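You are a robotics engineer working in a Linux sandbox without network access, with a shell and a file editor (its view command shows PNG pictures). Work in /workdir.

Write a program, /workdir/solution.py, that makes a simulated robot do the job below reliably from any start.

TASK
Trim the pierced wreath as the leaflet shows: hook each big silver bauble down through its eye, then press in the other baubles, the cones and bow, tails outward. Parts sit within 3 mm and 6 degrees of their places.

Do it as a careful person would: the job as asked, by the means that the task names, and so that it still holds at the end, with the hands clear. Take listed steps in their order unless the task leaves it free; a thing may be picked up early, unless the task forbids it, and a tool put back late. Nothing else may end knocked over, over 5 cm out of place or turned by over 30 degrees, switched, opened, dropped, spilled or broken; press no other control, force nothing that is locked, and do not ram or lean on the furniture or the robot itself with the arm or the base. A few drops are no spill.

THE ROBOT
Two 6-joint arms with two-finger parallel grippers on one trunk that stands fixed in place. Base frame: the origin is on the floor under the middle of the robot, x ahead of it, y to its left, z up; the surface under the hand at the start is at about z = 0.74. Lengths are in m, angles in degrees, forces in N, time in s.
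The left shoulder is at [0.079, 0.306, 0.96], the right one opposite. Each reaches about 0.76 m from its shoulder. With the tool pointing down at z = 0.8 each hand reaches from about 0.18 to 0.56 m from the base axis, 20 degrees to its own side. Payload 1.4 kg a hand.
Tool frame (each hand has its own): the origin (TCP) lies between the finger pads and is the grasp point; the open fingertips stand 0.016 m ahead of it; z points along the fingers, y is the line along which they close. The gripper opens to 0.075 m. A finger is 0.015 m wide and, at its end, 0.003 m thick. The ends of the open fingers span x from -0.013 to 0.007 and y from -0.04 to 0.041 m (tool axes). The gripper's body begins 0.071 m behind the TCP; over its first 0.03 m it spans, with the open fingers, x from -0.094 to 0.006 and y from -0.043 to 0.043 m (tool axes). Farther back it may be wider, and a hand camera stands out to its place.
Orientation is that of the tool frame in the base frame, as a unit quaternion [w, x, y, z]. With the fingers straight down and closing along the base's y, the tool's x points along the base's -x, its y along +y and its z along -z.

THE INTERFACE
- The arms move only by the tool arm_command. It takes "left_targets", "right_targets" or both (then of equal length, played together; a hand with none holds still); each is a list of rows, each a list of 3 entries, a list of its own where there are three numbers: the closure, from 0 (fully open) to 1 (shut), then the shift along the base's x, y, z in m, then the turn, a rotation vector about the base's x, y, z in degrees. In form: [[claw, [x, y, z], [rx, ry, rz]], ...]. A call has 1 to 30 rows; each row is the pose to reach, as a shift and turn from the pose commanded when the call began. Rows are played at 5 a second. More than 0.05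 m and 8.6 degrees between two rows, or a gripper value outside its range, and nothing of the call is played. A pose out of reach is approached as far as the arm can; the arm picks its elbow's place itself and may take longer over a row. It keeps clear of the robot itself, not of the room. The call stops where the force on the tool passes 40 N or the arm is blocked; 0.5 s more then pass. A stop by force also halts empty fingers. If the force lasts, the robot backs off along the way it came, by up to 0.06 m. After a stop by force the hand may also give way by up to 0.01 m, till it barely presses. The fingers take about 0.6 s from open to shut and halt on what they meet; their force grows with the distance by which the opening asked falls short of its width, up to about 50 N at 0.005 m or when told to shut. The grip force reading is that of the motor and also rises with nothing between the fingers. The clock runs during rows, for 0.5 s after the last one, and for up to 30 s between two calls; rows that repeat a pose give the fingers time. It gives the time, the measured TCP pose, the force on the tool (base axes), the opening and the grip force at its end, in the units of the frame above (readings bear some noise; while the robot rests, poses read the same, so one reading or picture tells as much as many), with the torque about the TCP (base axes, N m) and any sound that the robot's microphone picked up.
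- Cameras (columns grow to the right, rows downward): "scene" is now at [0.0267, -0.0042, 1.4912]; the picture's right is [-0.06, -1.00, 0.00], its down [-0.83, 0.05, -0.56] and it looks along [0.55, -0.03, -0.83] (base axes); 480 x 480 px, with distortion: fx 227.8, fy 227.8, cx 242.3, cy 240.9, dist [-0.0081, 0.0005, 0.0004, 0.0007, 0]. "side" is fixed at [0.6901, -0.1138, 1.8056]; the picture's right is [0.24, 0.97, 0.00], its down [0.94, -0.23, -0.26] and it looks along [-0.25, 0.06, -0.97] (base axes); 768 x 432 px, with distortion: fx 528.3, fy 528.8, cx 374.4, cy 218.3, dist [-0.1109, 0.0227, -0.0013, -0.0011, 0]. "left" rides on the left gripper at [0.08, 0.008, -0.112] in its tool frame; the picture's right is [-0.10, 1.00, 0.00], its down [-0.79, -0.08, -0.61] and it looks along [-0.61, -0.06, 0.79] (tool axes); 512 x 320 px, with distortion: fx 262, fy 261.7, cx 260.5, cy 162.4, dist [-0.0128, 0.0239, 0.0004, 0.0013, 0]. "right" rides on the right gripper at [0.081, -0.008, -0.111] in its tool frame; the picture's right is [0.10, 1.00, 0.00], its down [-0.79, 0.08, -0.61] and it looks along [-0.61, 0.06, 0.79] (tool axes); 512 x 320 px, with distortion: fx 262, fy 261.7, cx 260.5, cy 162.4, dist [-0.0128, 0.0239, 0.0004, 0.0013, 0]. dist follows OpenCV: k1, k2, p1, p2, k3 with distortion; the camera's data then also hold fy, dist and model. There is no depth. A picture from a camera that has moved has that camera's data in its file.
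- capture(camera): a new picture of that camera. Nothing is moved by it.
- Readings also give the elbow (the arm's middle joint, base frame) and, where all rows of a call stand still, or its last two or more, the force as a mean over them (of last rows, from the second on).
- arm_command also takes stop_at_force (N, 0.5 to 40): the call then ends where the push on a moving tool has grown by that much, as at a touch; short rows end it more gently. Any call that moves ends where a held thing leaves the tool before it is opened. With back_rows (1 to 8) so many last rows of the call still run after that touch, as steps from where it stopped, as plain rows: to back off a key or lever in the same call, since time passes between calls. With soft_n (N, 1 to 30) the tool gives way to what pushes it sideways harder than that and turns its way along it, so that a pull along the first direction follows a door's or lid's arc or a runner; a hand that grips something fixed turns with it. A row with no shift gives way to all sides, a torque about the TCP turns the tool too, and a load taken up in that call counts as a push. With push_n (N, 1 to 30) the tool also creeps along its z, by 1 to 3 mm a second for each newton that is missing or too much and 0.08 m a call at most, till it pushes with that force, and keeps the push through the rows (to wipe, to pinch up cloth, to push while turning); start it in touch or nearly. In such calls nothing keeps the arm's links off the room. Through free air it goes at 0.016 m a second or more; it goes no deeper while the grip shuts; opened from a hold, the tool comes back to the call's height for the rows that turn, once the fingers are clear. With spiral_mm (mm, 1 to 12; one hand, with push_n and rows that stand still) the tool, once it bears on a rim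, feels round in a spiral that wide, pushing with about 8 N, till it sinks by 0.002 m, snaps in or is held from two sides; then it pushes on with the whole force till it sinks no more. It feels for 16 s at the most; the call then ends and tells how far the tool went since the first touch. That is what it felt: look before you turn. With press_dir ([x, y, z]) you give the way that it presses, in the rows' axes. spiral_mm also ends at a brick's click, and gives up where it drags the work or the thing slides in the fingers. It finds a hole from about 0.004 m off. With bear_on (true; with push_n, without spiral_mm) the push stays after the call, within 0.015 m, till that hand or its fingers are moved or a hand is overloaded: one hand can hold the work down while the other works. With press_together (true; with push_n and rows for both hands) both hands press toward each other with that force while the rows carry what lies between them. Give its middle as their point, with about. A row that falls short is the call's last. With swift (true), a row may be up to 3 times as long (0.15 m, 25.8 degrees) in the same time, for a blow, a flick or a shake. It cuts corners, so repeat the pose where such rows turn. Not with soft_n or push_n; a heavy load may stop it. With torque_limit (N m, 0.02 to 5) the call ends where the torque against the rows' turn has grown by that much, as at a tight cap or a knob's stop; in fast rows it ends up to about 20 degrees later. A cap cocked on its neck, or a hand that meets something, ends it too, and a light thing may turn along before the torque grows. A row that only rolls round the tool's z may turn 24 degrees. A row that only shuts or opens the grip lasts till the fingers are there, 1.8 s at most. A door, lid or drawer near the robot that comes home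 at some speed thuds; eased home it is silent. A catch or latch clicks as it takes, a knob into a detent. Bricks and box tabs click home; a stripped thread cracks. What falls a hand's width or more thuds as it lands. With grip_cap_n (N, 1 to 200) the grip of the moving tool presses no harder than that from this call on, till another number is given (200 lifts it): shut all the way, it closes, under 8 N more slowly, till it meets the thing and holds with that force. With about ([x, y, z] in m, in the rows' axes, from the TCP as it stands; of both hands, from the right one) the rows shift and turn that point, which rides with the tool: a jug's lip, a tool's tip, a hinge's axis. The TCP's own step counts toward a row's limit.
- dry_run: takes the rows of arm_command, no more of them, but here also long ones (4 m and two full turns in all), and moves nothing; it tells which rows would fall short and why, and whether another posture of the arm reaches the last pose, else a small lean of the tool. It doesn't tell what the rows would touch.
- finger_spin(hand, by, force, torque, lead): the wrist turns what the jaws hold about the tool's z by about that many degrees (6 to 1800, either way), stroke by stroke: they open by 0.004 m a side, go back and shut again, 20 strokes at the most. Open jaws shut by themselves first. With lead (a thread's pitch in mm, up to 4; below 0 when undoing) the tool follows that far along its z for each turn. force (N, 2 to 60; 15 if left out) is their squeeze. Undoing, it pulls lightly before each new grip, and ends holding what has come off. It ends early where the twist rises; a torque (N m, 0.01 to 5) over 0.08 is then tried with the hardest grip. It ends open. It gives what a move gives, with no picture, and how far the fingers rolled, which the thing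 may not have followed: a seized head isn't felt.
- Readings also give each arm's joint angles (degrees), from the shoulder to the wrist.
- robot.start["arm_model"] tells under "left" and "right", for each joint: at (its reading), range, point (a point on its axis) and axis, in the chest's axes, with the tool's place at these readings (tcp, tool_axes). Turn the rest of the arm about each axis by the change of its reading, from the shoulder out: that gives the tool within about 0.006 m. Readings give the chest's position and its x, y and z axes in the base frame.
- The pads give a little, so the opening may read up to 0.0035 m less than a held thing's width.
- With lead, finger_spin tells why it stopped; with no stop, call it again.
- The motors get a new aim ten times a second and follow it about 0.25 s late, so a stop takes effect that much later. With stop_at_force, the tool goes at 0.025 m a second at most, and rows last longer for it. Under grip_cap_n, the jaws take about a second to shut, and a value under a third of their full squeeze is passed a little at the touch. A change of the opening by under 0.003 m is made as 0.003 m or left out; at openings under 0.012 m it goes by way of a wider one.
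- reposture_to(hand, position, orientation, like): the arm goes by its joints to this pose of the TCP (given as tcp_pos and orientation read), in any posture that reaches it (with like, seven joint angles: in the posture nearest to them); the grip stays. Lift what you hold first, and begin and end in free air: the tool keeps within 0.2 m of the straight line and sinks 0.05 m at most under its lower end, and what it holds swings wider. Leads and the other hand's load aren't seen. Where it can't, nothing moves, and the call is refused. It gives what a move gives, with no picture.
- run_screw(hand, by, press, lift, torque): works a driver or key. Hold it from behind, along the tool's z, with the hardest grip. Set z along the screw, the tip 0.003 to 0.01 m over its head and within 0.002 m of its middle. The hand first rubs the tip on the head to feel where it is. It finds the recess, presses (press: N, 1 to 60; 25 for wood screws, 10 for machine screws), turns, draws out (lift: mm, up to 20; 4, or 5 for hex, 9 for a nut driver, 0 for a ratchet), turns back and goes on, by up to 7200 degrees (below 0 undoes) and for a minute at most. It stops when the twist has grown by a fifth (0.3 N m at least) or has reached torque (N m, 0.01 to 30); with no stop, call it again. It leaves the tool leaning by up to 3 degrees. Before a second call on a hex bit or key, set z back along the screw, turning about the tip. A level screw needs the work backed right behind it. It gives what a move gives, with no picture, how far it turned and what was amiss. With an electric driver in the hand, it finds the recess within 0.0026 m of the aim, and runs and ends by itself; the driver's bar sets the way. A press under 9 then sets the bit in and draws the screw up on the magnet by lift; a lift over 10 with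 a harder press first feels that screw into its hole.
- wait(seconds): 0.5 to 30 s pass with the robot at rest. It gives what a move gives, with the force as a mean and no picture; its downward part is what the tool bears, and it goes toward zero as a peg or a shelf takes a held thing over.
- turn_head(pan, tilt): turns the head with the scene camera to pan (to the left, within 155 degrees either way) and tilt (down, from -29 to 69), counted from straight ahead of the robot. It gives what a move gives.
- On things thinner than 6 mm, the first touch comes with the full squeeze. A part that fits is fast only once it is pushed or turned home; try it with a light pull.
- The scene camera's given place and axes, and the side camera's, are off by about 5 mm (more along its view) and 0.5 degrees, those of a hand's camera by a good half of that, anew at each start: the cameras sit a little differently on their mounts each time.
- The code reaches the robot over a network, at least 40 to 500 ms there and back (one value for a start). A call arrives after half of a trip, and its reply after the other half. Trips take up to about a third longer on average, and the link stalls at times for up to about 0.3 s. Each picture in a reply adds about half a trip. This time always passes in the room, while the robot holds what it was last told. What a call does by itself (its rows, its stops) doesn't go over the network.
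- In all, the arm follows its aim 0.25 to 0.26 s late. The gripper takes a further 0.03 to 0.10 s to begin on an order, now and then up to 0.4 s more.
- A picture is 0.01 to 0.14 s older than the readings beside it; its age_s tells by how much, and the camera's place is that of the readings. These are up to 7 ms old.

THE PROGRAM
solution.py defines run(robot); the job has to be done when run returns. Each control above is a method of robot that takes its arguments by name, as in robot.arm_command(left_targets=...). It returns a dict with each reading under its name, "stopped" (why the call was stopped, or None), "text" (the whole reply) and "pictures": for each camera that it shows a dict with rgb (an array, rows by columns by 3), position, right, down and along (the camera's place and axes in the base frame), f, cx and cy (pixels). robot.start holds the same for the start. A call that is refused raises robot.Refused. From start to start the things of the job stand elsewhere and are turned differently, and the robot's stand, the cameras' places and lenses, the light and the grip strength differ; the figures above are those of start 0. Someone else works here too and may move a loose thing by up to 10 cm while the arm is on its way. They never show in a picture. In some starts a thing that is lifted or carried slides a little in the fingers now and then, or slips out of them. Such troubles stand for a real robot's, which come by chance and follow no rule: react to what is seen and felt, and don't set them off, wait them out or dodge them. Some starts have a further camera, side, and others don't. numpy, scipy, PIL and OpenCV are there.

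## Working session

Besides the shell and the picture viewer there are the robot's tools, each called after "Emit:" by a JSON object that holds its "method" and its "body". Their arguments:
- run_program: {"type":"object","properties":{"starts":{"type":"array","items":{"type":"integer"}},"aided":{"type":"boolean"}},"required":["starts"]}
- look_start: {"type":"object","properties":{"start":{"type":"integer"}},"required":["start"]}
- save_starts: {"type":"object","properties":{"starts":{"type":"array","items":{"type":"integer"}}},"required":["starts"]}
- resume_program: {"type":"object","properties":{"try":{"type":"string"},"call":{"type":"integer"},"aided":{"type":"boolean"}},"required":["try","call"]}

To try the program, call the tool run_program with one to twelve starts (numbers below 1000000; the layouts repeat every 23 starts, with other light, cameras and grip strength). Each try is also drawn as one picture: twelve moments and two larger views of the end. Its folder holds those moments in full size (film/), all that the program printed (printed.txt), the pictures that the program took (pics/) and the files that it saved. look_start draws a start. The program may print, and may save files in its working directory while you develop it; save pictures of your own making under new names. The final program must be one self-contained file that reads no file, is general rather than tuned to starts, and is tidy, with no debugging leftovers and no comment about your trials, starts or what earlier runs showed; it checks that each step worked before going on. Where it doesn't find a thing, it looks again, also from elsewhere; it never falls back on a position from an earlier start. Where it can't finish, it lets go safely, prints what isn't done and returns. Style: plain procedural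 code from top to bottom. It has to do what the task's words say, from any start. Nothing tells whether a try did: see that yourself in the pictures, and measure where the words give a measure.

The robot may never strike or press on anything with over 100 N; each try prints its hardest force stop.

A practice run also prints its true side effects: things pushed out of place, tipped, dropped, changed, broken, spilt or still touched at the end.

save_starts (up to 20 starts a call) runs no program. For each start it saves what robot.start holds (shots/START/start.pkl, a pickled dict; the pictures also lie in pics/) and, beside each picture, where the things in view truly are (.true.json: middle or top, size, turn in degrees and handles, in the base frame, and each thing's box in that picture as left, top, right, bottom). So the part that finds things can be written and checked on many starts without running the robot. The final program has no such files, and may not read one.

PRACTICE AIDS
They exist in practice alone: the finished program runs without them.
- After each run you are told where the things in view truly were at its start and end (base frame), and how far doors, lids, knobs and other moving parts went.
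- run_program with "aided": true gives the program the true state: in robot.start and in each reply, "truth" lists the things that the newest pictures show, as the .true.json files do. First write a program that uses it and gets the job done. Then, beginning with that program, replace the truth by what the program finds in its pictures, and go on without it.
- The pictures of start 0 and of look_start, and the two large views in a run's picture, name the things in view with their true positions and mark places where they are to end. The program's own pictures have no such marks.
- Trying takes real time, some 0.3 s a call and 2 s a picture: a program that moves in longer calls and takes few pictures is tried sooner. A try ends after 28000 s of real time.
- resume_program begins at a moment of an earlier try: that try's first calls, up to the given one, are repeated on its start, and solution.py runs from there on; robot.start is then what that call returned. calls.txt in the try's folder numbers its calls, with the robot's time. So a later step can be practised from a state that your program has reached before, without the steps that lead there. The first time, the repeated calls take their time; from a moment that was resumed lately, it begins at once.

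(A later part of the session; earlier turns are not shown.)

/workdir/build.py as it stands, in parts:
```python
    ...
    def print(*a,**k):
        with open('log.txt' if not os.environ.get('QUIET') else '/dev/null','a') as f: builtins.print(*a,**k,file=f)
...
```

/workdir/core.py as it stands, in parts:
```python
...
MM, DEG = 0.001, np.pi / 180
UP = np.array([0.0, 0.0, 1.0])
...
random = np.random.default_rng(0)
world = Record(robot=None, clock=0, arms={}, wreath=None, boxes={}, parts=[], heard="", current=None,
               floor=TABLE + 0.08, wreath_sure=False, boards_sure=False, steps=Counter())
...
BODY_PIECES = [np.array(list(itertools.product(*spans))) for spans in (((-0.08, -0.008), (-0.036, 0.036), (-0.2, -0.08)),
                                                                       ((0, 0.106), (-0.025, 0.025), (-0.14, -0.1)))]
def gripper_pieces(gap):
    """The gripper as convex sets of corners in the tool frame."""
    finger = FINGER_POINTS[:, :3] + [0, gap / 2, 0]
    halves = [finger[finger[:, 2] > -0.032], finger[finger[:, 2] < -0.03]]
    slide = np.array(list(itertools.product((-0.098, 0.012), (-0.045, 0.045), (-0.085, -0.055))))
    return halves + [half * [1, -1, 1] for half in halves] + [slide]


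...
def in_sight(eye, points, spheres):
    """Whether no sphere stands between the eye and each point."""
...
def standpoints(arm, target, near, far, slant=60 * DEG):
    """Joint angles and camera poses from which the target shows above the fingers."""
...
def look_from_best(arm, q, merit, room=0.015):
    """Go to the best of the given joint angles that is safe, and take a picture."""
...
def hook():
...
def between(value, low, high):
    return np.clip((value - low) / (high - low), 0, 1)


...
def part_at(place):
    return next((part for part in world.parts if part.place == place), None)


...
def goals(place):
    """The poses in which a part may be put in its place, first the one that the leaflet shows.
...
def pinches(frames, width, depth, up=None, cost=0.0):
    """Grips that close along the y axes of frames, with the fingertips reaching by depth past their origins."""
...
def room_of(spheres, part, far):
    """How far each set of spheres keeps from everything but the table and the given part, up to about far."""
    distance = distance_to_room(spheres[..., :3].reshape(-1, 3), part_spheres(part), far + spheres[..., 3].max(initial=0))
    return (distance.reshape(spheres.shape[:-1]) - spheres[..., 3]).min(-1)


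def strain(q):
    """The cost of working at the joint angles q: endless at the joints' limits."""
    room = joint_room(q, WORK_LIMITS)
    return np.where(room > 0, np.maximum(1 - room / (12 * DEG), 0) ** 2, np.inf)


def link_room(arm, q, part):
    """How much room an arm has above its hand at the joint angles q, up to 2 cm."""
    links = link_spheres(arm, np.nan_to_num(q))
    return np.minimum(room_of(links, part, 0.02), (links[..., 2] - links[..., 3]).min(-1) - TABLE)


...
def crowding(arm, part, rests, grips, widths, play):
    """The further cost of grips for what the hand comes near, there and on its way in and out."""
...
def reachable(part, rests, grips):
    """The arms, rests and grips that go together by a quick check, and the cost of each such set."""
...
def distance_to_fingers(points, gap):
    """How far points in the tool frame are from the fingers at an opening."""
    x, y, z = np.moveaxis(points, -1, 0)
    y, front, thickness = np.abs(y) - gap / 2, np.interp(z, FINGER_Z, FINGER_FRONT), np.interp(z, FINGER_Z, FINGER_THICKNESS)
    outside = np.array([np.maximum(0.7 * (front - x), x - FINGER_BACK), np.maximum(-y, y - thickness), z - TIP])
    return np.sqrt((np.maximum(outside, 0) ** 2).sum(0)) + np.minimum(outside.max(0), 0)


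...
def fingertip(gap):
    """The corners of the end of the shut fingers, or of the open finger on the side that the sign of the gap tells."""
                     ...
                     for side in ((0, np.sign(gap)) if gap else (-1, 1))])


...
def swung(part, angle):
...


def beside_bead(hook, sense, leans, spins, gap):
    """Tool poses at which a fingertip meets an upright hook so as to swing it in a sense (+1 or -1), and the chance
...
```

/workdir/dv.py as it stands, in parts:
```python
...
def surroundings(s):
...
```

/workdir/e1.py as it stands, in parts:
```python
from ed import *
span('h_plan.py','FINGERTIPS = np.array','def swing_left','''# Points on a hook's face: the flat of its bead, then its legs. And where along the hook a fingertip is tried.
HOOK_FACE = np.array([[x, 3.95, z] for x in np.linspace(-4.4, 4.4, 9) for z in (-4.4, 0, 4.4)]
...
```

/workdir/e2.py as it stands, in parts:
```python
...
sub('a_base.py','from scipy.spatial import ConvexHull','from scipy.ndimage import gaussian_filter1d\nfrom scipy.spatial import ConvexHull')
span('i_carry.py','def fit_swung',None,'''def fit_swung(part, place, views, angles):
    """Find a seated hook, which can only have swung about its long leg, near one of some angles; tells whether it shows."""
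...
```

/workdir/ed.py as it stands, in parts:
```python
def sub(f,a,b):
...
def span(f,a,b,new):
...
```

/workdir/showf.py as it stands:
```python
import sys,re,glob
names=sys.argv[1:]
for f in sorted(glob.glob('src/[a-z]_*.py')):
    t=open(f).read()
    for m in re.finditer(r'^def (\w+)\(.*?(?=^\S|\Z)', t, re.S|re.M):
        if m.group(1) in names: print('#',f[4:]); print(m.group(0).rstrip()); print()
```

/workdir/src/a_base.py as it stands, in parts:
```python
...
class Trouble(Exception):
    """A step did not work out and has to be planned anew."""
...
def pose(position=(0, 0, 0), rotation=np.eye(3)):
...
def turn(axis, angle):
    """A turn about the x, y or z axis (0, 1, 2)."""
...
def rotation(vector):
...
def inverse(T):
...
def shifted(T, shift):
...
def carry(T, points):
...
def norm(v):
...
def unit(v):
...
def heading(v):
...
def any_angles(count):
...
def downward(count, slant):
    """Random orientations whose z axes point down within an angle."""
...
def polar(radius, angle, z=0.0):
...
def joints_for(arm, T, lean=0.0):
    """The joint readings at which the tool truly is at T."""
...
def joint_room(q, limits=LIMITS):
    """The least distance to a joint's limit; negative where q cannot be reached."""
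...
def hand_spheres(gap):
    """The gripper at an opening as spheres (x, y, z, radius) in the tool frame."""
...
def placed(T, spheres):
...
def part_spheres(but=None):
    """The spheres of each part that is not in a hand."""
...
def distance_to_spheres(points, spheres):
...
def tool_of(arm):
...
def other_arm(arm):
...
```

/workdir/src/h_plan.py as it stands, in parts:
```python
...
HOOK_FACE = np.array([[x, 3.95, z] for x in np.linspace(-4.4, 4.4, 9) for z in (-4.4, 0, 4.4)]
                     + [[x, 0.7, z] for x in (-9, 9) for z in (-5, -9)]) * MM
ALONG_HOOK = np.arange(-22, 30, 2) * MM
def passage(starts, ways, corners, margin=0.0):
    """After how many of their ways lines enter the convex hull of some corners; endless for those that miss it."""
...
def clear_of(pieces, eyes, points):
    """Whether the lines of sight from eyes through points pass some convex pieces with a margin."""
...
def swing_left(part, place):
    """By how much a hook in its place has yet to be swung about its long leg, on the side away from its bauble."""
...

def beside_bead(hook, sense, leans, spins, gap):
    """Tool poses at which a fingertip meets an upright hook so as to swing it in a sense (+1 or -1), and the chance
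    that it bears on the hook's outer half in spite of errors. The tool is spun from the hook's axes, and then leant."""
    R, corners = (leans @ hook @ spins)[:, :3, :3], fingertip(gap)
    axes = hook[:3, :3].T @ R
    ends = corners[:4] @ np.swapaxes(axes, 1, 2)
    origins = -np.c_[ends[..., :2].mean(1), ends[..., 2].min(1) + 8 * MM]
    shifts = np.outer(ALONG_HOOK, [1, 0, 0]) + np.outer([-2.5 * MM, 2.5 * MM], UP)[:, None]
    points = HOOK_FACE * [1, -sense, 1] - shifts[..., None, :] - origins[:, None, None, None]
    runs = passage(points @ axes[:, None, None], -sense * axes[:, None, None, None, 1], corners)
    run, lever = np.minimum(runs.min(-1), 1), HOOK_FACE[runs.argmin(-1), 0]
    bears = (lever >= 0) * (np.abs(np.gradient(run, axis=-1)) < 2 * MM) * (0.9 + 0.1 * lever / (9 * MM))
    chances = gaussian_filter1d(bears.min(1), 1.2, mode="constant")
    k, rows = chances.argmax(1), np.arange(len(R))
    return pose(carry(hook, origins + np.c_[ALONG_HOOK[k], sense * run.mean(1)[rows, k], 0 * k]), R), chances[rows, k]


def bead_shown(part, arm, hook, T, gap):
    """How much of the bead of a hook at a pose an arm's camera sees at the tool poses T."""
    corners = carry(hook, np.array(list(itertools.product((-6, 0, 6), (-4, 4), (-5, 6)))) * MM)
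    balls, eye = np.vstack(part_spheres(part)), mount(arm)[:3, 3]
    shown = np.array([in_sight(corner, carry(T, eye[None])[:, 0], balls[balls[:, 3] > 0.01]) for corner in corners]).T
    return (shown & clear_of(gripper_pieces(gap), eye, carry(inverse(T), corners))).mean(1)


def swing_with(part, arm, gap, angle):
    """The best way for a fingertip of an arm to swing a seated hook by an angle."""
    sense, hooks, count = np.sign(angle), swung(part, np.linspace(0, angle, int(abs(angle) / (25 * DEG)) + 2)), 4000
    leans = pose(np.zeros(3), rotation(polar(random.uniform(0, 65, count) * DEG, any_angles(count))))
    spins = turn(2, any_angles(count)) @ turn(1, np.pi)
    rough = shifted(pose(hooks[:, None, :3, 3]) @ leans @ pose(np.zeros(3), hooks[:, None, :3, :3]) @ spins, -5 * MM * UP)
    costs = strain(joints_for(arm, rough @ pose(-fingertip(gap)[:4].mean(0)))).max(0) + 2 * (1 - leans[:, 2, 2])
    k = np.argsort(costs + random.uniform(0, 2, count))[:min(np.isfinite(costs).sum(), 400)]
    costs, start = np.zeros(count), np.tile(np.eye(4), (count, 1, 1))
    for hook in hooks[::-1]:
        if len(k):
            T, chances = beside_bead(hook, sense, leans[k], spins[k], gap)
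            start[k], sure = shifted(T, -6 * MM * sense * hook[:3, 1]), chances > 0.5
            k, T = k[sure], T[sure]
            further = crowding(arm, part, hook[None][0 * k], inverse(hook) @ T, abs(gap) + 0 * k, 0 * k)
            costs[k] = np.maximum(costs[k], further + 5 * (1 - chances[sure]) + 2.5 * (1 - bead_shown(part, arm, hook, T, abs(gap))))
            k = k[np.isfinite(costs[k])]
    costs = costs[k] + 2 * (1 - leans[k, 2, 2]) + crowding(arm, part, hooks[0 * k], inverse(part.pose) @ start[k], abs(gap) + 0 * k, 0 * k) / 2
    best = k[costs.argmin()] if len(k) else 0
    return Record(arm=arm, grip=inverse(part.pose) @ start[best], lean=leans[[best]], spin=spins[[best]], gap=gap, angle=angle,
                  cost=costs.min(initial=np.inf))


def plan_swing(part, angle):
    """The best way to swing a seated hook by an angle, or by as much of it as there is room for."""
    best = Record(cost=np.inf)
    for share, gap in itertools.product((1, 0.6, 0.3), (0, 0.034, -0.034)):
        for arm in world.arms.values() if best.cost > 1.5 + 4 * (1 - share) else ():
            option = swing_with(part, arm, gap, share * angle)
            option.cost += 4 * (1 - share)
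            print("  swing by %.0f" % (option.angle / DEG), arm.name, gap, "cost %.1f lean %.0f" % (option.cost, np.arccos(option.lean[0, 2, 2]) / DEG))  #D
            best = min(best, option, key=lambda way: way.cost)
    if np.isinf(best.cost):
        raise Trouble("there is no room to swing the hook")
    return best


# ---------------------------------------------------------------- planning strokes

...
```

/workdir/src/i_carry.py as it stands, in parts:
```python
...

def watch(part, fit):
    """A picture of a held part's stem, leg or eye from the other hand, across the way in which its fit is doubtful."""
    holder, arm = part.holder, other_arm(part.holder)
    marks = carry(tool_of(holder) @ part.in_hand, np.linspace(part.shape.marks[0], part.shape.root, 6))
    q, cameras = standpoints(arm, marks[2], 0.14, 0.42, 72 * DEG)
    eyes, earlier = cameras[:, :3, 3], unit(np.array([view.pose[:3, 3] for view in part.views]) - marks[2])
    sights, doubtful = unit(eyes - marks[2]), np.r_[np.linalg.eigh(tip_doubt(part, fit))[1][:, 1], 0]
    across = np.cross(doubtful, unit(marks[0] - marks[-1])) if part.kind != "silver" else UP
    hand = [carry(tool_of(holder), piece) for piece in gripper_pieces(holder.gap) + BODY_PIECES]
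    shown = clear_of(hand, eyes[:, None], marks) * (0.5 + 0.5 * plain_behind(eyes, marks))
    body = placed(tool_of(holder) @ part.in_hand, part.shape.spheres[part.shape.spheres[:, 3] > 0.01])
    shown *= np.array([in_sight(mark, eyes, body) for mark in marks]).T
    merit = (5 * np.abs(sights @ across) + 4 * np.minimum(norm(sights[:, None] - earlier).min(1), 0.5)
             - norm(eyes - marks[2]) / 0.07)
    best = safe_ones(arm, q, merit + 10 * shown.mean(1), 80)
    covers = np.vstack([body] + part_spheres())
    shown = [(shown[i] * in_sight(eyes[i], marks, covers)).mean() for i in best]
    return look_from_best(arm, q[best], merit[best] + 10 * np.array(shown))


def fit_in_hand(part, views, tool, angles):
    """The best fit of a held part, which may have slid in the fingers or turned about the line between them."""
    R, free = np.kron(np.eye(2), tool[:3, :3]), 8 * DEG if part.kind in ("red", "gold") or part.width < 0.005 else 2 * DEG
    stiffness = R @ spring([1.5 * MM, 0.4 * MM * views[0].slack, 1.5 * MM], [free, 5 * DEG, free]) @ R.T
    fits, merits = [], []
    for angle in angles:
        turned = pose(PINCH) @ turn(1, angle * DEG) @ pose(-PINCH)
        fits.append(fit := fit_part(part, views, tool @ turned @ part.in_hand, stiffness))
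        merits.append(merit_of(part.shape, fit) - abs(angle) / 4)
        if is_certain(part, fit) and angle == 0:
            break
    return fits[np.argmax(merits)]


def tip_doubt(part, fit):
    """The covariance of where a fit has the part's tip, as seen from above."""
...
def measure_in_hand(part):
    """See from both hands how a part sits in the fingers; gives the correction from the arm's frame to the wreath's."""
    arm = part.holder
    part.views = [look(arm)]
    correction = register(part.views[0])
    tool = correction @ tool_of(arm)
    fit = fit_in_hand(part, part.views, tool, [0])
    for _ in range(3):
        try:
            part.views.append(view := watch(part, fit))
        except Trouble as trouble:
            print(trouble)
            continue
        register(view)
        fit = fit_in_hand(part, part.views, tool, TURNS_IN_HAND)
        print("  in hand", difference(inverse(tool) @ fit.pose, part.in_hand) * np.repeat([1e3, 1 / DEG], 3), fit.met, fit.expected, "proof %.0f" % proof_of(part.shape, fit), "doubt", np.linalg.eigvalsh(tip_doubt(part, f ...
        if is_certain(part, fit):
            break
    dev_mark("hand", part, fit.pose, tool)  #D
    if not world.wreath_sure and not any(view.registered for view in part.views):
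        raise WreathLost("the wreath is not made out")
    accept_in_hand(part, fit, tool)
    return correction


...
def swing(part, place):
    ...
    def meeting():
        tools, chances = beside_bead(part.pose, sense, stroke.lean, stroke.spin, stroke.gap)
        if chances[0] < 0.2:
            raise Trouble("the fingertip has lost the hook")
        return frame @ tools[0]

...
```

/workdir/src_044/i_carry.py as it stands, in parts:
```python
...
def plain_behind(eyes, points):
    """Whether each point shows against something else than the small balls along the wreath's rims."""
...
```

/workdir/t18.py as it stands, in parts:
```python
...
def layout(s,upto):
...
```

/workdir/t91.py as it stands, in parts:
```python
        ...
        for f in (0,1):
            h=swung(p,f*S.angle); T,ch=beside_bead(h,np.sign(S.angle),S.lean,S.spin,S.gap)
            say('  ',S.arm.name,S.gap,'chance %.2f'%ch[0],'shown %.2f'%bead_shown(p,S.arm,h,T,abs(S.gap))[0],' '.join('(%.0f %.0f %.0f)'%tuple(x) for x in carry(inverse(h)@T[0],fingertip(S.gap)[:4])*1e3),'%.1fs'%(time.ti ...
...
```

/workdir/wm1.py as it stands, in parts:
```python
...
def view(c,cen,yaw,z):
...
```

```bash
cd /workdir; cat > t92.py <<'EOF'
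from t18 import *
np.set_printoptions(precision=1,suppress=True,linewidth=200)
s,place=3,3
layout(s,place+1); surroundings(s)
say({k:(np.round(v[0][:3,3]*1e3).astype(int).tolist(),np.round(v[1]*1e3).astype(int).tolist(),round(heading(v[0][:3,0])/DEG)) for k,v in world.boxes.items()})
say('wreath',world.wreath[:3,3]*1e3,heading(world.wreath[:3,0])/DEG,[ (p.kind,np.round(p.pose[:3,3]*1e3).tolist()) for p in world.parts if p.place is not None])
p=part_at(place); home=p.pose; ball=part_at(0).pose[:3,3]
G,W,_=pinches(at(6000,[-1,0,1],(0,0),[5,0,1]),0.0079,(1.5,4))
for ang in (-30,-15,0,15,30,45):
    p.pose=home; e=swung(p,ang*DEG); T=e@G
    for arm in world.arms.values():
        q=joints_for(arm,T); ok=joint_room(q)>0; ok2=np.isfinite(strain(q))
        lean=np.arccos(-T[:,2,2])/DEG
        ok&=lean<85; ok2&=lean<85
        if not ok.any(): say(ang,arm.name,'no reach'); continue
        hand=placed(T[ok2],hand_spheres(W[ok2]+0.004))
        low=(hand[...,2]-hand[...,3]).min(1)-TABLE
        db=(norm(hand[...,:3]-ball)-hand[...,3]-0.0285).min(1)
        rm=room_of(hand,p,0.02); lr=link_room(arm,q[ok2],p)
        cr=crowding(arm,p,e[None][0*np.flatnonzero(ok2)],G[ok2],W[ok2],0*W[ok2]+RELEASE) if ok2.any() else np.array([np.inf])
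        say(ang,arm.name,'reach',ok.sum(),ok2.sum(),'lean %.0f..%.0f'%(lean[ok].min(),lean[ok].max()),*(('work %.0f'%lean[ok2].min(),'ball %.1f room %.1f links %.1f both %.1f'%(db.max()*1e3,rm.max()*1e3,lr.max()*1e3,np.minimum(rm,lr-0.008).max()*1e3),'crowd %.1f'%cr.min()) if ok2.any() else ()))
EOF
python3 t92.py
```

```text
{'leaflet': ([862, -5, 846], [163, 220, 68], 2), 'left': ([476, 278, 737], [121, 71, 30], 0), 'right': ([502, -304, 737], [151, 71, 30], 0), 'wall': ([1095, -45, 1140], [155, 1000, 400], 0), 'right end': ([805, -767, 905], [245, 178, 165], 0), 'left end': ([730, 643, 780], [320, 162, 40], 0), 'cup': ([850, -445, 802], [50, 50, 62], 0), 'other kit': ([513, -595, 740], [104, 87, 35], 0)}
wreath [529.5   4.2 769.2] -1.5356797579323755 [('silver', [626.0, -52.0, 791.0]), ('silver', [430.0, -47.0, 791.0]), ('silver', [547.0, 115.0, 791.0]), ('hook', [634.0, -9.0, 784.0])]
-30 left no reach
-30 right no reach
-15 left reach 197 171 lean 61..85 work 63 ball 13.1 room -19.9 links 20.0 both -19.9 crowd inf
-15 right no reach
0 left reach 292 278 lean 49..85 work 51 ball 9.9 room -30.1 links 20.0 both -30.1 crowd inf
0 right no reach
15 left reach 328 316 lean 45..85 work 46 ball 6.5 room -5.7 links 20.0 both -5.7 crowd inf
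15 right no reach
30 left reach 334 326 lean 43..85 work 45 ball 3.1 room 2.3 links 20.0 both 2.3 crowd 0.9
30 right reach 242 217 lean 56..85 work 58 ball 3.1 room -5.3 links 20.0 both -5.3 crowd inf
45 left reach 319 314 lean 45..85 work 47 ball -0.1 room -0.2 links 20.0 both -0.2 crowd inf
45 right reach 362 339 lean 41..85 work 43 ball -0.1 room -0.2 links 20.0 both -0.4 crowd inf
```

```bash
cd /workdir; cat > t93.py <<'EOF'
from t18 import *
import sys
def table(s,place,xr,alone):
    layout(s,3); surroundings(s)
    if alone: world.parts=[p for p in world.parts if p.place in (None,place-3)]
    p=[p for p in world.parts if p.kind=='hook' and p.place is None][0]
    G,W,_=pinches(at(2500,[xr[0],0,1],(0,0),[xr[1],0,1]),0.0079,(1.5,4))
    hand=placed(G,hand_spheres(W)); d=distance_to_spheres(hand[...,:3].reshape(-1,3),p.shape.spheres).reshape(len(G),-1)
    G=G[(d-hand[...,3]).min(1)>-1.5*MM]; W=W[:len(G)]
    ends=goals(place); ball=goals(place-3)[0,:3,3]; out=[]
    for k in (0,):
        e=ends[k]; a,r,g,c=reachable(p,e[None],G); best=None
        for i,arm in enumerate(world.arms.values()):
            gg=g[a==i]; cc=c[a==i]
            if not len(gg): continue
            cr=crowding(arm,p,e[None][0*gg],G[gg],W[gg],0*gg+RELEASE); ok=np.isfinite(cr)
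            if not ok.any(): continue
            gg=gg[ok]; loc=carry(inverse(shifted((e@G[gg])[:,None],np.outer([0,.007,.014,.021,.03],UP))),ball[None])[...,0,:]
            cl=(distance_to_fingers(loc,0.007)-0.0285).min(1)
            j=np.argmin(cc[ok]+cr[ok])
            o=(-(cc[ok]+cr[ok])[j],'LR'[i],cl[j]*1e3,np.arccos(-(e@G[gg[j]])[2,2])/DEG)
            if best is None or o>best: best=o
    return '%s%.0f/%.0f c%.1f'%(best[1],best[2],best[3],-best[0]) if best else '-'
for s in range(23):
    row=[]
    for place in (3,4,5):
        layout(s,3); row.append('p%d (%d,%d) '%(place,*np.round(goals(place)[0,:2,3]*1e3))+' | '.join(table(s,place,xr,al) for xr,al in (((-1,2),0),((-1,2),1),((2,4),1))))
    say(s,'  ;  '.join(row))
EOF
timeout 550 python3 t93.py
```

```text
0 p3 (505,-113) R5/6 c1.7 | R4/8 c1.9 | R5/9 c1.4  ;  p4 (505,108) L9/4 c1.0 | L10/4 c1.0 | L11/7 c1.0  ;  p5 (633,21) - | - | -
1 p3 (457,-19) R4/10 c1.9 | R4/9 c2.0 | R5/10 c1.5  ;  p4 (457,202) L10/5 c1.0 | L9/2 c1.0 | L13/4 c1.0  ;  p5 (585,114) - | - | -
2 p3 (405,-169) R6/7 c1.1 | R6/6 c1.2 | R8/6 c1.0  ;  p4 (406,52) L10/0 c1.0 | L11/1 c1.0 | L13/0 c1.0  ;  p5 (533,-36) - | - | R3/18 c2.8
3 p3 (634,-9) - | L5/53 c2.2 | L6/53 c1.9  ;  p4 (413,-3) R8/5 c1.0 | R11/2 c1.0 | R12/0 c1.0  ;  p5 (504,122) L4/41 c1.2 | L4/41 c1.2 | L4/35 c1.1
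4 p3 (406,-64) R6/2 c1.3 | R6/2 c1.2 | R7/1 c1.0  ;  p4 (405,157) L9/0 c1.0 | L9/5 c1.0 | L13/3 c1.0  ;  p5 (533,70) - | - | L3/19 c2.8
5 p3 (454,-169) R6/3 c1.2 | R6/3 c1.2 | R7/3 c1.0  ;  p4 (455,52) L9/2 c1.0 | L9/2 c1.0 | L12/4 c1.0  ;  p5 (582,-36) - | - | -
6 p3 (488,-23) R3/13 c2.5 | R3/13 c2.6 | R4/15 c1.9  ;  p4 (490,198) L10/4 c1.0 | L10/5 c1.0 | L12/6 c1.0  ;  p5 (617,109) - | - | -
7 p3 (456,-167) R6/2 c1.3 | R6/0 c1.3 | R7/0 c1.0  ;  p4 (456,54) L10/2 c1.0 | L10/6 c1.0 | L12/3 c1.0  ;  p5 (583,-34) - | - | -
8 p3 (505,-70) R4/10 c2.0 | R4/8 c2.0 | R5/10 c1.5  ;  p4 (507,151) L10/7 c1.0 | L8/5 c1.0 | L11/9 c1.0  ;  p5 (634,62) - | - | -
9 p3 (404,-18) L6/16 c1.2 | L6/6 c1.1 | L8/7 c1.0  ;  p4 (404,203) L9/7 c1.0 | L10/2 c1.0 | L13/4 c1.0  ;  p5 (532,116) L4/9 c2.1 | L4/10 c2.1 | L5/10 c1.5
10 p3 (406,-171) R6/10 c1.2 | R6/11 c1.1 | R7/6 c1.0  ;  p4 (407,50) L10/0 c1.0 | L11/2 c1.0 | L13/3 c1.0  ;  p5 (534,-38) - | - | R3/19 c3.1
11 p3 (507,-104) R4/6 c1.7 | R4/6 c1.8 | R6/8 c1.3  ;  p4 (502,117) L9/6 c1.0 | L9/8 c1.0 | L11/10 c1.0  ;  p5 (631,32) - | - | -
12 p3 (405,-64) R6/2 c1.2 | R6/4 c1.2 | R7/4 c1.0  ;  p4 (404,157) L11/2 c1.0 | L9/4 c1.0 | L11/5 c1.0  ;  p5 (532,70) - | - | L4/18 c3.2
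13 p3 (357,-168) R6/7 c1.2 | R6/11 c1.2 | R7/6 c1.0  ;  p4 (357,53) L9/1 c1.0 | L11/1 c1.0 | L12/4 c1.0  ;  p5 (485,-34) R3/12 c2.4 | R3/13 c2.4 | R5/13 c1.7
14 p3 (497,52) L4/8 c1.8 | L4/8 c1.7 | L6/8 c1.3  ;  p4 (497,273) L10/1 c1.0 | L10/2 c1.0 | L11/0 c1.0  ;  p5 (625,186) - | - | -
15 p3 (408,-15) L6/7 c1.2 | L6/9 c1.1 | L7/8 c1.0  ;  p4 (408,206) L8/5 c1.0 | L7/7 c1.0 | L13/1 c1.0  ;  p5 (536,118) L3/13 c2.3 | L3/12 c2.6 | L5/13 c1.7
16 p3 (476,-33) R6/20 c1.1 | R6/18 c1.1 | R8/11 c1.0  ;  p4 (255,-22) R7/14 c1.1 | R7/16 c1.0 | R9/17 c1.0  ;  p5 (349,101) L4/43 c1.2 | L4/46 c1.2 | R6/5 c1.1
17 p3 (404,-98) R6/9 c1.2 | R6/6 c1.2 | R7/2 c1.0  ;  p4 (396,123) L9/3 c1.0 | L8/0 c1.0 | L12/3 c1.0  ;  p5 (526,41) - | - | -
18 p3 (408,-23) L6/5 c1.2 | L6/8 c1.2 | L7/5 c1.0  ;  p4 (406,199) L8/2 c1.0 | L9/2 c1.0 | L12/7 c1.0  ;  p5 (535,112) L3/14 c2.4 | L3/13 c2.4 | L5/13 c1.8
19 p3 (506,-17) - | - | R3/18 c2.7  ;  p4 (507,204) L10/4 c1.0 | L10/1 c1.0 | L12/4 c1.0  ;  p5 (634,116) - | - | -
20 p3 (409,-15) L6/5 c1.2 | L6/3 c1.2 | L7/2 c1.0  ;  p4 (409,206) L8/2 c1.0 | L10/6 c1.0 | L12/0 c1.0  ;  p5 (537,119) L3/15 c2.9 | L3/14 c3.0 | L3/18 c2.5
21 p3 (505,-168) R5/1 c1.3 | R5/0 c1.4 | R6/6 c1.1  ;  p4 (505,53) L6/19 c1.1 | L7/18 c1.1 | L6/20 c1.1  ;  p5 (633,-34) - | - | -
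22 p3 (453,157) L3/31 c1.4 | L5/47 c1.2 | L4/33 c1.1  ;  p4 (477,-62) R0/22 c1.1 | R-0/19 c1.1 | R1/18 c1.0  ;  p5 (341,11) L6/9 c1.1 | L6/22 c1.2 | L7/7 c1.0
```

```bash
cd /workdir; python3 - <<'EOF'
import cv2,glob,json,numpy as np,os
d='/workdir/runs/053_start50'
L=open(d+'/calls.txt').read().splitlines()
caps=[int(l.split()[0]) for l in L if l.split()[-1]=='capture']
fs=sorted(glob.glob(d+'/pics/*.png'),key=lambda f:int(os.path.basename(f).split('_')[0]))
fs=[f for f in fs if not os.path.basename(f).startswith('000_')]
m=dict(zip(caps,fs))
a=cv2.imread(m[676]); b=cv2.imread('start0/pics/000_side.png')
cv2.imwrite('v/b.png',np.vstack([cv2.resize(cv2.rotate(a,cv2.ROTATE_180),(768,480)),b]))
EOF
```

```text
(no output)
```

View /workdir/v/b.png

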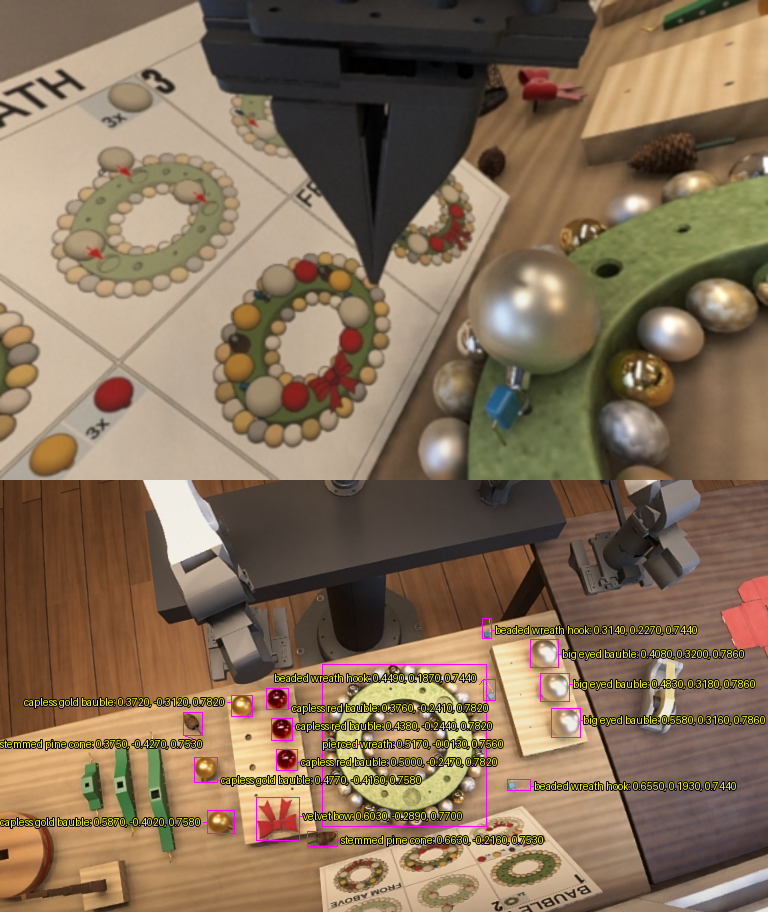

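```bash
cd /workdir; cat > t94.py <<'EOF'
from t18 import *
np.set_printoptions(precision=1,suppress=True,linewidth=200)
s,place=3,3
layout(s,place+1); surroundings(s)
p=part_at(place); home=p.pose; sense=-1
for ang in (30,15,0):
  p.pose=home; hook=swung(p,ang*DEG)
  for gap in (0,.034,-.034):
    for arm in world.arms.values():
        count=60000
        leans = pose(np.zeros(3), rotation(polar(random.uniform(30, 72, count) * DEG, any_angles(count))))
        spins = turn(2, any_angles(count)) @ turn(1, np.pi)
        rough=shifted(pose(hook[:3,3])@leans@pose(np.zeros(3),hook[:3,:3])@spins,-5*MM*UP)@pose(-fingertip(gap)[:4].mean(0))
        k=np.flatnonzero(np.isfinite(strain(joints_for(arm,rough)))); n0=len(k); k=k[:1500]
        T,ch=beside_bead(hook,sense,leans[k],spins[k],gap); ok=ch>.5; n1=ok.sum(); k=k[ok]; T=T[ok]
        c=crowding(arm,p,hook[None][0*k],inverse(hook)@T,abs(gap)+0*k,0*k)
        c2=crowding(arm,p,hook[None][0*k],inverse(hook)@shifted(T,-4*MM*sense*hook[:3,1]),abs(gap)+0*k,0*k)
        f=np.isfinite(c); j=c.argmin()
        say(ang,gap,arm.name,'reach',n0,'of 1500 sure',n1,'room',f.sum(),np.isfinite(c2).sum(),'best %.1f ch %.2f'%(c[j],ch[ok][j]),'z',T[j,:3,2],'x',T[j,:3,0])
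EOF
timeout 550 python3 t94.py
```

```text
30 0 left reach 5829 of 1500 sure 1406 room 17 0 best 0.7 ch 0.53 z [ 0.7 -0.2 -0.7] x [-0.7  0.  -0.7]
30 0 right reach 8966 of 1500 sure 1492 room 7 0 best 0.8 ch 0.53 z [ 0.8 -0.1 -0.6] x [-0.6  0.2 -0.8]
30 0.034 left reach 5818 of 1500 sure 1402 room 0 0 best inf ch 0.95 z [ 0.6 -0.5 -0.6] x [-0.4  0.5 -0.8]
30 0.034 right reach 9006 of 1500 sure 1493 room 1 0 best 1.6 ch 0.99 z [ 0.7  0.3 -0.6] x [ 0.4 -0.9  0. ]
30 -0.034 left reach 5884 of 1500 sure 1416 room 25 11 best 0.1 ch 0.52 z [ 0.7 -0.3 -0.7] x [-0.6  0.3 -0.8]
30 -0.034 right reach 8775 of 1500 sure 1486 room 14 1 best 0.2 ch 0.53 z [ 0.8  0.  -0.7] x [-0.7  0.1 -0.8]
15 0 left reach 5810 of 1500 sure 1442 room 59 34 best 0.0 ch 0.53 z [ 0.7 -0.3 -0.6] x [-0.6  0.3 -0.8]
15 0 right reach 8719 of 1500 sure 1489 room 33 7 best 0.3 ch 0.74 z [ 0.8 -0.  -0.6] x [-0.6  0.2 -0.7]
15 0.034 left reach 5725 of 1500 sure 1419 room 10 9 best 0.0 ch 0.86 z [ 0.9  0.3 -0.3] x [ 0.2 -1.  -0.2]
15 0.034 right reach 8608 of 1500 sure 1472 room 25 10 best 0.0 ch 0.95 z [ 0.9  0.2 -0.4] x [ 0.2 -1.  -0.1]
15 -0.034 left reach 5985 of 1500 sure 1423 room 39 26 best 0.0 ch 0.52 z [ 0.7 -0.3 -0.7] x [-0.6  0.3 -0.7]
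15 -0.034 right reach 8647 of 1500 sure 1489 room 40 23 best 0.0 ch 0.53 z [ 0.8 -0.1 -0.6] x [-0.6  0.2 -0.8]
0 0 left reach 5661 of 1500 sure 1480 room 229 180 best 0.0 ch 0.75 z [ 0.7 -0.3 -0.7] x [-0.7 -0.3 -0.6]
0 0 right reach 8452 of 1500 sure 1486 room 143 109 best 0.0 ch 0.83 z [ 0.7  0.  -0.7] x [-0.7  0.1 -0.7]
0 0.034 left reach 5758 of 1500 sure 1467 room 35 20 best 0.1 ch 0.95 z [ 0.7 -0.  -0.7] x [-0.1 -1.  -0. ]
0 0.034 right reach 8348 of 1500 sure 1475 room 65 63 best 0.0 ch 0.95 z [ 0.7  0.3 -0.6] x [ 0.5 -0.9  0. ]
0 -0.034 left reach 5678 of 1500 sure 1460 room 93 62 best 0.0 ch 0.53 z [ 0.8 -0.2 -0.6] x [-0.4  0.5 -0.7]
0 -0.034 right reach 8573 of 1500 sure 1481 room 58 53 best 0.0 ch 0.52 z [ 0.7  0.  -0.7] x [-0.7  0.3 -0.7]
```

```bash
cd /workdir; python3 showf.py downward rotation; cat > e3.py <<'EOF'
from ed import *
span('h_plan.py','def beside_bead','def bead_shown','''def rolled(styles, angle):
    """How the tool stands when a hook has been swung by an angle. A style of swinging is the tool's rotation vector at
    the start, the share of the angle by which it rolls along, and by how many steps it keeps farther out on the hook."""
    return pose(np.zeros(3), rotation(styles[:, :3])) @ turn(2, -styles[:, 3] * angle)


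def beside_bead(hook, sense, angle, styles, gap):
    """Tool poses at which a fingertip meets an upright hook so as to swing it on in a sense (+1 or -1), and the chance
    that it bears on the hook's outer half in spite of errors."""
    R, corners, rows = rolled(styles, angle)[:, :3, :3], fingertip(gap), np.arange(len(styles))
    axes = hook[:3, :3].T @ R
    ends = corners[:4] @ np.swapaxes(axes, 1, 2)
    origins = -np.c_[ends[..., :2].mean(1), ends[..., 2].min(1) + 8 * MM]
    shifts = np.outer(ALONG_HOOK, [1, 0, 0]) + np.outer([-2.5 * MM, 2.5 * MM], UP)[:, None]
    points = HOOK_FACE * [1, -sense, 1] - shifts[..., None, :] - origins[:, None, None, None]
    runs = passage(points @ axes[:, None, None], -sense * axes[:, None, None, None, 1], corners)
    run, lever = np.minimum(runs.min(-1), 1), HOOK_FACE[runs.argmin(-1), 0]
    bears = ((lever >= 0) * (np.abs(np.gradient(run, axis=-1)) < 2 * MM) * (0.9 + 0.1 * lever / (9 * MM))).min(1)
    chances = gaussian_filter1d(bears, 1.2, mode="constant") * (bears > 0)
    k = np.clip(chances.argmax(1) + styles[:, 4].astype(int), 0, len(ALONG_HOOK) - 1)
    return pose(carry(hook, origins + np.c_[ALONG_HOOK[k], sense * run.mean(1)[rows, k], 0 * k]), R), chances[rows, k]


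''')
span('h_plan.py','def swing_with','def plan_swing','''def swing_costs(part, arm, gap, angles, styles):
    """The cost of swinging a seated hook through some angles in each of some styles, and where the tool starts."""
    sense, k, starts = np.sign(angles[-1]), np.arange(len(styles)), rolled(styles, 0)
    worst, total = np.zeros(len(k)), 2 * (1 + starts[:, 2, 2])
    for angle, back in [(0, 4 * MM)] + [(angle, 0) for angle in angles]:
        if len(k):
            hook = swung(part, angle)
            T, chances = beside_bead(hook, sense, angle, styles[k], gap)
            T, k, chances = shifted(T, -back * sense * hook[:3, 1])[chances > 0.45], k[chances > 0.45], chances[chances > 0.45]
            starts[k] = T if back else starts[k]
            worst[k] = np.maximum(worst[k], crowding(arm, part, hook[None][0 * k], inverse(hook) @ T, abs(gap) + 0 * k, 0 * k))
            total[k] += (6 * (1 - chances) + 3 * np.maximum(1 - bead_shown(part, arm, hook, T, abs(gap)) / 0.6, 0)) / (len(angles) + 1)
            k = k[np.isfinite(worst[k])]
    return np.where(np.isin(np.arange(len(styles)), k), worst + total, np.inf), starts


def swing_with(part, arm, gap, angle):
    """The best way for a fingertip of an arm to swing a seated hook by an angle; the best styles found are varied."""
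    angles, count = np.linspace(0, angle, int(abs(angle) / (25 * DEG)) + 2), 12000
    styles = np.c_[Rotation.from_matrix(downward(count, 68 * DEG)[:, :3, :3]).as_rotvec(), random.uniform(0, [1.2, 3], (count, 2))]
    rough = pose(part.pose[:3, 3]) @ np.array([rolled(styles, 0), rolled(styles, angle)]) @ pose(-fingertip(gap)[:4].mean(0))
    styles = styles[np.isfinite(strain(joints_for(arm, rough))).all(0)][:1500]
    for _ in range(3):
        costs, starts = swing_costs(part, arm, gap, angles, styles)
        if not len(k := np.argsort(costs)[:min(np.isfinite(costs).sum(), 8)]):
            return Record(cost=np.inf)
        best = Record(arm=arm, grip=inverse(part.pose) @ starts[k[0]], style=styles[k[:1]], gap=gap, angle=angle, cost=costs[k[0]])
        styles = np.vstack([styles[k], random.normal(styles[random.choice(k, 150)], [0.15, 0.15, 0.15, 0.2, 0.5])])
    return best


''')
span('h_plan.py','def plan_swing','# ---------------------------------------------------------------- planning strokes','''def plan_swing(part, angle):
    """The best way to swing a seated hook by an angle, or by as much of it as there is room for."""
    best = Record(cost=np.inf)
    for share, gap in itertools.product((1, 0.6, 0.3), (0, 0.034, -0.034)):
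        for arm in world.arms.values() if best.cost > 1.2 + 4 * (1 - share) else ():
            option = swing_with(part, arm, gap, share * angle)
            option.cost += 4 * (1 - share)
            best = min(best, option, key=lambda way: way.cost)
    if np.isinf(best.cost):
        raise Trouble("there is no room to swing the hook")
    print("  swing by %.0f of %.0f" % (best.angle / DEG, angle / DEG), best.arm.name, best.gap, "cost %.1f lean %.0f" % (best.cost, np.arccos(-rolled(best.style, 0)[0, 2, 2]) / DEG), best.style[0, 3:])  #D
    return best


''')
sub('i_carry.py','beside_bead(part.pose, sense, stroke.lean, stroke.spin, stroke.gap)','beside_bead(part.pose, sense, angle - swing_left(part, place), stroke.style, stroke.gap)')
EOF
python3 e3.py; python3 build.py; python3 lint.py core; sed -i 's/beside_bead(h,np.sign(S.angle),S.lean,S.spin,S.gap)/beside_bead(h,np.sign(S.angle),f*S.angle,S.style,S.gap)/' t91.py; python3 t91.py 12:5:45 6:3:-45 3:3:30 3:3:30 7:5:118 11:5:90 0:5:75 0:5:-6
```

```text
# a_base.py
def rotation(vector):
    vector = np.array(vector, float)
    return Rotation.from_rotvec(vector.reshape(-1, 3)).as_matrix().reshape(vector.shape + (3,))

# a_base.py
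def downward(count, slant):
    """Random orientations whose z axes point down within an angle."""
    lean = np.arccos(random.uniform(np.cos(slant), 1, count))
    return turn(2, any_angles(count)) @ turn(1, np.pi - lean) @ turn(2, any_angles(count))

unused ['run', 'say']
layout 12 place 5 [526.1  73.2]
  swing by -45 of -45 right 0 cost 1.0 lean 41 [0.9 1.5]
   right 0 chance 0.93 shown 0.58 (13 2 1) (15 6 -2) (1 4 -5) (3 8 -8) 4.9s
   right 0 chance 0.95 shown 0.50 (13 2 2) (14 7 1) (2 5 -8) (3 10 -8) 4.9s
layout 6 place 3 [489.2 -29.9]
  swing by 45 of 45 right 0 cost 0.7 lean 15 [ 0.6 -0.7]
   right 0 chance 0.90 shown 0.58 (4 -18 -8) (9 -16 -7) (-1 -5 -4) (4 -3 -4) 3.3s
   right 0 chance 0.91 shown 0.58 (2 -18 -8) (7 -18 -7) (1 -4 -6) (6 -3 -4) 3.3s
layout 3 place 3 [631.4 -13. ]
  swing by -30 of -30 right 0.034 cost 3.8 lean 39 [-0.   3.2]
   right 0.034 chance 0.66 shown 0.17 (14 -7 -6) (16 -5 -7) (4 4 -6) (6 5 -8) 5.2s
   right 0.034 chance 0.87 shown 0.50 (17 -1 -6) (17 1 -8) (3 3 -6) (3 5 -8) 5.2s
layout 3 place 3 [631.4 -13. ]
  swing by -30 of -30 right 0.034 cost 4.5 lean 43 [0.7 2.6]
   right 0.034 chance 0.88 shown 0.08 (15 -6 -6) (16 -4 -8) (4 4 -6) (5 5 -8) 8.0s
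   right 0.034 chance 0.86 shown 0.00 (11 -2 -2) (13 -0 -4) (-1 5 -6) (1 6 -8) 8.0s
layout 7 place 5 [568.  -35.2]
  swing by -118 of -118 right 0 cost 1.8 lean 32 [0.8 2.1]
   right 0 chance 0.86 shown 0.33 (10 -2 -5) (13 1 -8) (-1 8 -5) (2 11 -8) 6.4s
   right 0 chance 0.93 shown 0.50 (14 2 -0) (17 7 0) (3 8 -8) (6 12 -7) 6.4s
layout 11 place 5 [618.6  34. ]
  swing by -90 of -90 left -0.034 cost 0.8 lean 38 [0.5 0.2]
   left -0.034 chance 0.93 shown 0.75 (-4 9 -1) (-3 11 -2) (7 0 -7) (8 2 -8) 9.1s
   left -0.034 chance 0.92 shown 0.75 (11 1 -6) (11 3 -8) (25 5 -6) (25 7 -7) 9.1s
layout 0 place 5 [622.1  23.7]
  swing by -75 of -75 left -0.034 cost 0.7 lean 35 [ 0.4 -0.6]
   left -0.034 chance 0.95 shown 0.75 (-4 8 -3) (-3 10 -4) (7 -0 -7) (8 2 -8) 8.7s
   left -0.034 chance 0.92 shown 0.58 (11 1 -7) (11 3 -8) (25 4 -6) (25 6 -7) 8.7s
layout 0 place 5 [633.1  19.9]
  swing by 6 of 6 left 0 cost 3.5 lean 47 [0.2 0.9]
   left 0 chance 0.93 shown 0.25 (8 -28 3) (13 -26 2) (3 -19 -7) (8 -17 -8) 7.2s
   left 0 chance 0.93 shown 0.33 (6 -28 3) (11 -26 2) (1 -19 -7) (6 -18 -8) 7.2s
```

```bash
cd /workdir; cat > e4.py <<'EOF'
from ed import *
sub('h_plan.py','for x in (-9, 9) for z in (-5, -9)]','for x in (-9, 9) for z in (-4, -7, -10)]')
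sub('h_plan.py','''    chances = gaussian_filter1d(bears, 1.2, mode="constant") * (bears > 0)''','''    bears *= between(np.ptp(run, axis=1), 7 * MM, 2.5 * MM)
    chances = gaussian_filter1d(bears, 1.2, mode="constant") * (bears > 0)''')

# the eye
span('i_carry.py','def watch','def fit_in_hand','''def watch(part, marks, across, views):
    """A picture of some marks on or near a held part from the other hand, best along the direction across and from
    another side than in the earlier views."""
    holder, arm, middle = part.holder, other_arm(part.holder), marks[len(marks) // 2 - 1]
    q, cameras = standpoints(arm, middle, 0.14, 0.42, 72 * DEG)
    eyes, earlier = cameras[:, :3, 3], unit(np.array([view.pose[:3, 3] for view in views]) - middle)
    hand = [carry(tool_of(holder), piece) for piece in gripper_pieces(holder.gap) + BODY_PIECES]
    shown = clear_of(hand, eyes[:, None], marks) * (0.5 + 0.5 * plain_behind(eyes, marks))
    covers = np.vstack([placed(tool_of(holder) @ part.in_hand, part.shape.spheres), *part_spheres()])
    shown *= np.array([in_sight(mark, eyes, covers[covers[:, 3] > 0.01]) for mark in marks]).T
    sights = unit(eyes - middle)
    merit = 5 * np.abs(sights @ across) + 4 * np.minimum(norm(sights[:, None] - earlier).min(1), 0.5) - norm(eyes - middle) / 0.07
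    return look_from_best(arm, q, merit + 10 * shown.mean(1))


def watch_tip(part, fit):
    """A picture of a held part's stem, leg or eye from the other hand, across the way in which its fit is doubtful."""
    marks = carry(tool_of(part.holder) @ part.in_hand, np.linspace(part.shape.marks[0], part.shape.root, 6))
    doubtful = np.r_[np.linalg.eigh(tip_doubt(part, fit))[1][:, 1], 0]
    return watch(part, marks, np.cross(doubtful, unit(marks[0] - marks[-1])) if part.kind != "silver" else UP, part.views)


''')
sub('i_carry.py','part.views.append(view := watch(part, fit))','part.views.append(view := watch_tip(part, fit))')
EOF
python3 e4.py; python3 build.py; python3 lint.py core;  python3 t91.py 3:3:30 3:3:30 7:5:118 0:5:-6; ls runs/053_start58/d_*hook*.pkl runs/053_start56/d_*hook*.pkl | tr '\n' ' '; cat t86.py | head -30; grep -n "def dev_mark" -A22 build.py
```

```text
unused ['run', 'say']
layout 3 place 3 [631.4 -13. ]
  swing by -30 of -30 right 0.034 cost 3.5 lean 38 [0.6 3. ]
   right 0.034 chance 0.90 shown 0.33 (15 -5 -6) (16 -4 -8) (4 4 -6) (5 5 -7) 6.0s
   right 0.034 chance 0.94 shown 0.25 (14 -2 -4) (15 0 -6) (1 4 -6) (2 6 -8) 6.0s
layout 3 place 3 [631.4 -13. ]
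  swing by -30 of -30 right 0.034 cost 3.6 lean 44 [0.7 3.8]
   right 0.034 chance 0.67 shown 0.42 (17 -7 -6) (18 -5 -8) (6 2 -5) (7 3 -7) 5.5s
   right 0.034 chance 0.94 shown 0.17 (14 -2 -4) (15 -0 -6) (1 4 -6) (2 6 -8) 5.5s
layout 7 place 5 [568.  -35.2]
  swing by -118 of -118 right 0.034 cost 1.4 lean 30 [-0.1  0.1]
   right 0.034 chance 0.98 shown 0.67 (8 0 -7) (10 2 -8) (-2 10 -6) (-0 12 -8) 7.4s
   right 0.034 chance 0.90 shown 0.50 (8 18 -7) (6 18 -8) (6 3 -5) (4 3 -6) 7.4s
layout 0 place 5 [633.1  19.9]
  swing by 6 of 6 left 0 cost 3.3 lean 57 [0.9 2.9]
   left 0 chance 0.63 shown 0.50 (29 -21 -2) (28 -18 -6) (16 -28 -4) (15 -25 -8) 5.3s
   left 0 chance 0.93 shown 0.33 (23 -25 -3) (22 -22 -7) (10 -31 -4) (9 -29 -8) 5.3s
runs/053_start56/d_0298_seen_hook.pkl runs/053_start56/d_0306_seen_hook.pkl runs/053_start56/d_0331_seen_hook.pkl runs/053_start56/d_0350_pass_hook.pkl runs/053_start56/d_0368_hand_hook.pkl runs/053_start56/d_0393_seen_hook.pkl runs/053_start56/d_0400_seen_hook.pkl runs/053_start56/d_0427_pass_hook.pkl runs/053_start56/d_0441_hand_hook.pkl runs/053_start56/d_0471_seen_hook.pkl runs/053_start56/d_0486_seen_hook.pkl runs/053_start56/d_0504_pass_hook.pkl runs/053_start56/d_0523_hand_hook.pkl runs/053_start56/d_0547_seen_hook.pkl runs/053_start56/d_0587_seen_hook.pkl runs/053_start56/d_0619_seen_hook.pkl runs/053_start58/d_0280_seen_hook.pkl runs/053_start58/d_0303_pass_hook.pkl runs/053_start58/d_0317_hand_hook.pkl runs/053_start58/d_0346_seen_hook.pkl runs/053_start58/d_0353_seen_hook.pkl runs/053_start58/d_0389_seen_hook.pkl runs/053_start58/d_0411_pass_hook.pkl runs/053_start58/d_0430_hand_hook.pkl runs/053_start58/d_0451_seen_hook.pkl runs/053_start58/d_0456_seen_hook.pkl runs/053_start58/d_0491_seen_hook.pkl runs/053_start58/d_0520_pass_hook.pkl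 runs/053_start58/d_0538_hand_hook.pkl runs/053_start58/d_0566_seen_hook.pkl runs/053_start58/d_0596_seen_hook.pkl runs/053_start58/d_0625_seen_hook.pkl runs/053_start58/d_0652_seen_hook.pkl runs/053_start58/d_0681_seen_hook.pkl runs/053_start58/d_0704_seen_hook.pkl runs/053_start58/d_0729_seen_hook.pkl runs/053_start58/d_0766_seen_hook.pkl import sys,pickle,numpy as np,cv2
import core as C, rec
rows=[]
place=int(sys.argv[1])
for f in sys.argv[2:]:
    part,T,_,truth=rec.restore(C,f)
    c=C.carry(C.world.wreath,C.polar(C.HOLE_CIRCLE,C.PLACES[place][1]*C.DEG,0.006)[None])
    ims=[]
    for v in part.views[-4:]:
        u=C.project(v,c)[0]; r=.02/C.norm(c[0]-v.pose[:3,3])*v.focal[0]; k=170/r; M=np.array([[k,0,170-k*u[0]],[0,k,170-k*u[1]]])
        ims.append(cv2.warpAffine((255*np.clip((v.rgb-12)/255,0,1)**.8).astype(np.uint8),M,(340,340),flags=cv2.INTER_CUBIC))
    rows.append(np.hstack(ims+[np.zeros((340,340,3),np.uint8)]*(4-len(ims))))
cv2.imwrite('v/a.png',np.vstack(rows)[:,:,::-1])
21:def dev_mark(name,part,T,extra=None):
22-    import rec,sys
23-    if world.robot is None: return
24-    rec.checkpoint(sys.modules[__name__],'d_%04d_%s_%s.pkl'%(world.robot.n,name,part.kind),(part,T,extra,getattr(world.robot,'truth',None)),part)
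25-    ims=[]
26-    for v in part.views:
27-        u=project(v,T[None,:3,3])[0]; r=.055/norm(T[:3,3]-v.pose[:3,3])*v.focal[0]; k=130/r; M=np.array([[k,0,130-k*u[0]],[0,k,130-k*u[1]]])
28-        c=cv2.warpAffine((255*np.clip((v.rgb-12)/255,0,1)**.8*(.7+.3*v.free[...,None])).astype(np.uint8),M,(260,260),flags=cv2.INTER_CUBIC)
29-        p,n,_=outline(part.shape,v,T)
30-        for x in project(v,carry(T,p))@M[:,:2].T+M[:,2]: cv2.circle(c,tuple(np.round(x*16).astype(int)),8,(0,255,0),-1,cv2.LINE_AA,4)
31-        ims.append(c)
32-    cv2.imwrite('m_%04d_%s_%s.png'%(world.robot.n,name,part.kind),np.hstack(ims)[:,:,::-1])
33-'''
34-if __name__=='__main__':
35-    open('/workdir/core.py','w').write(source()+DEV)
36-    if 'final' in sys.argv: open('/workdir/solution.py','w').write(''.join(l for l in source().splitlines(True) if not l.rstrip().endswith('#D')))
```

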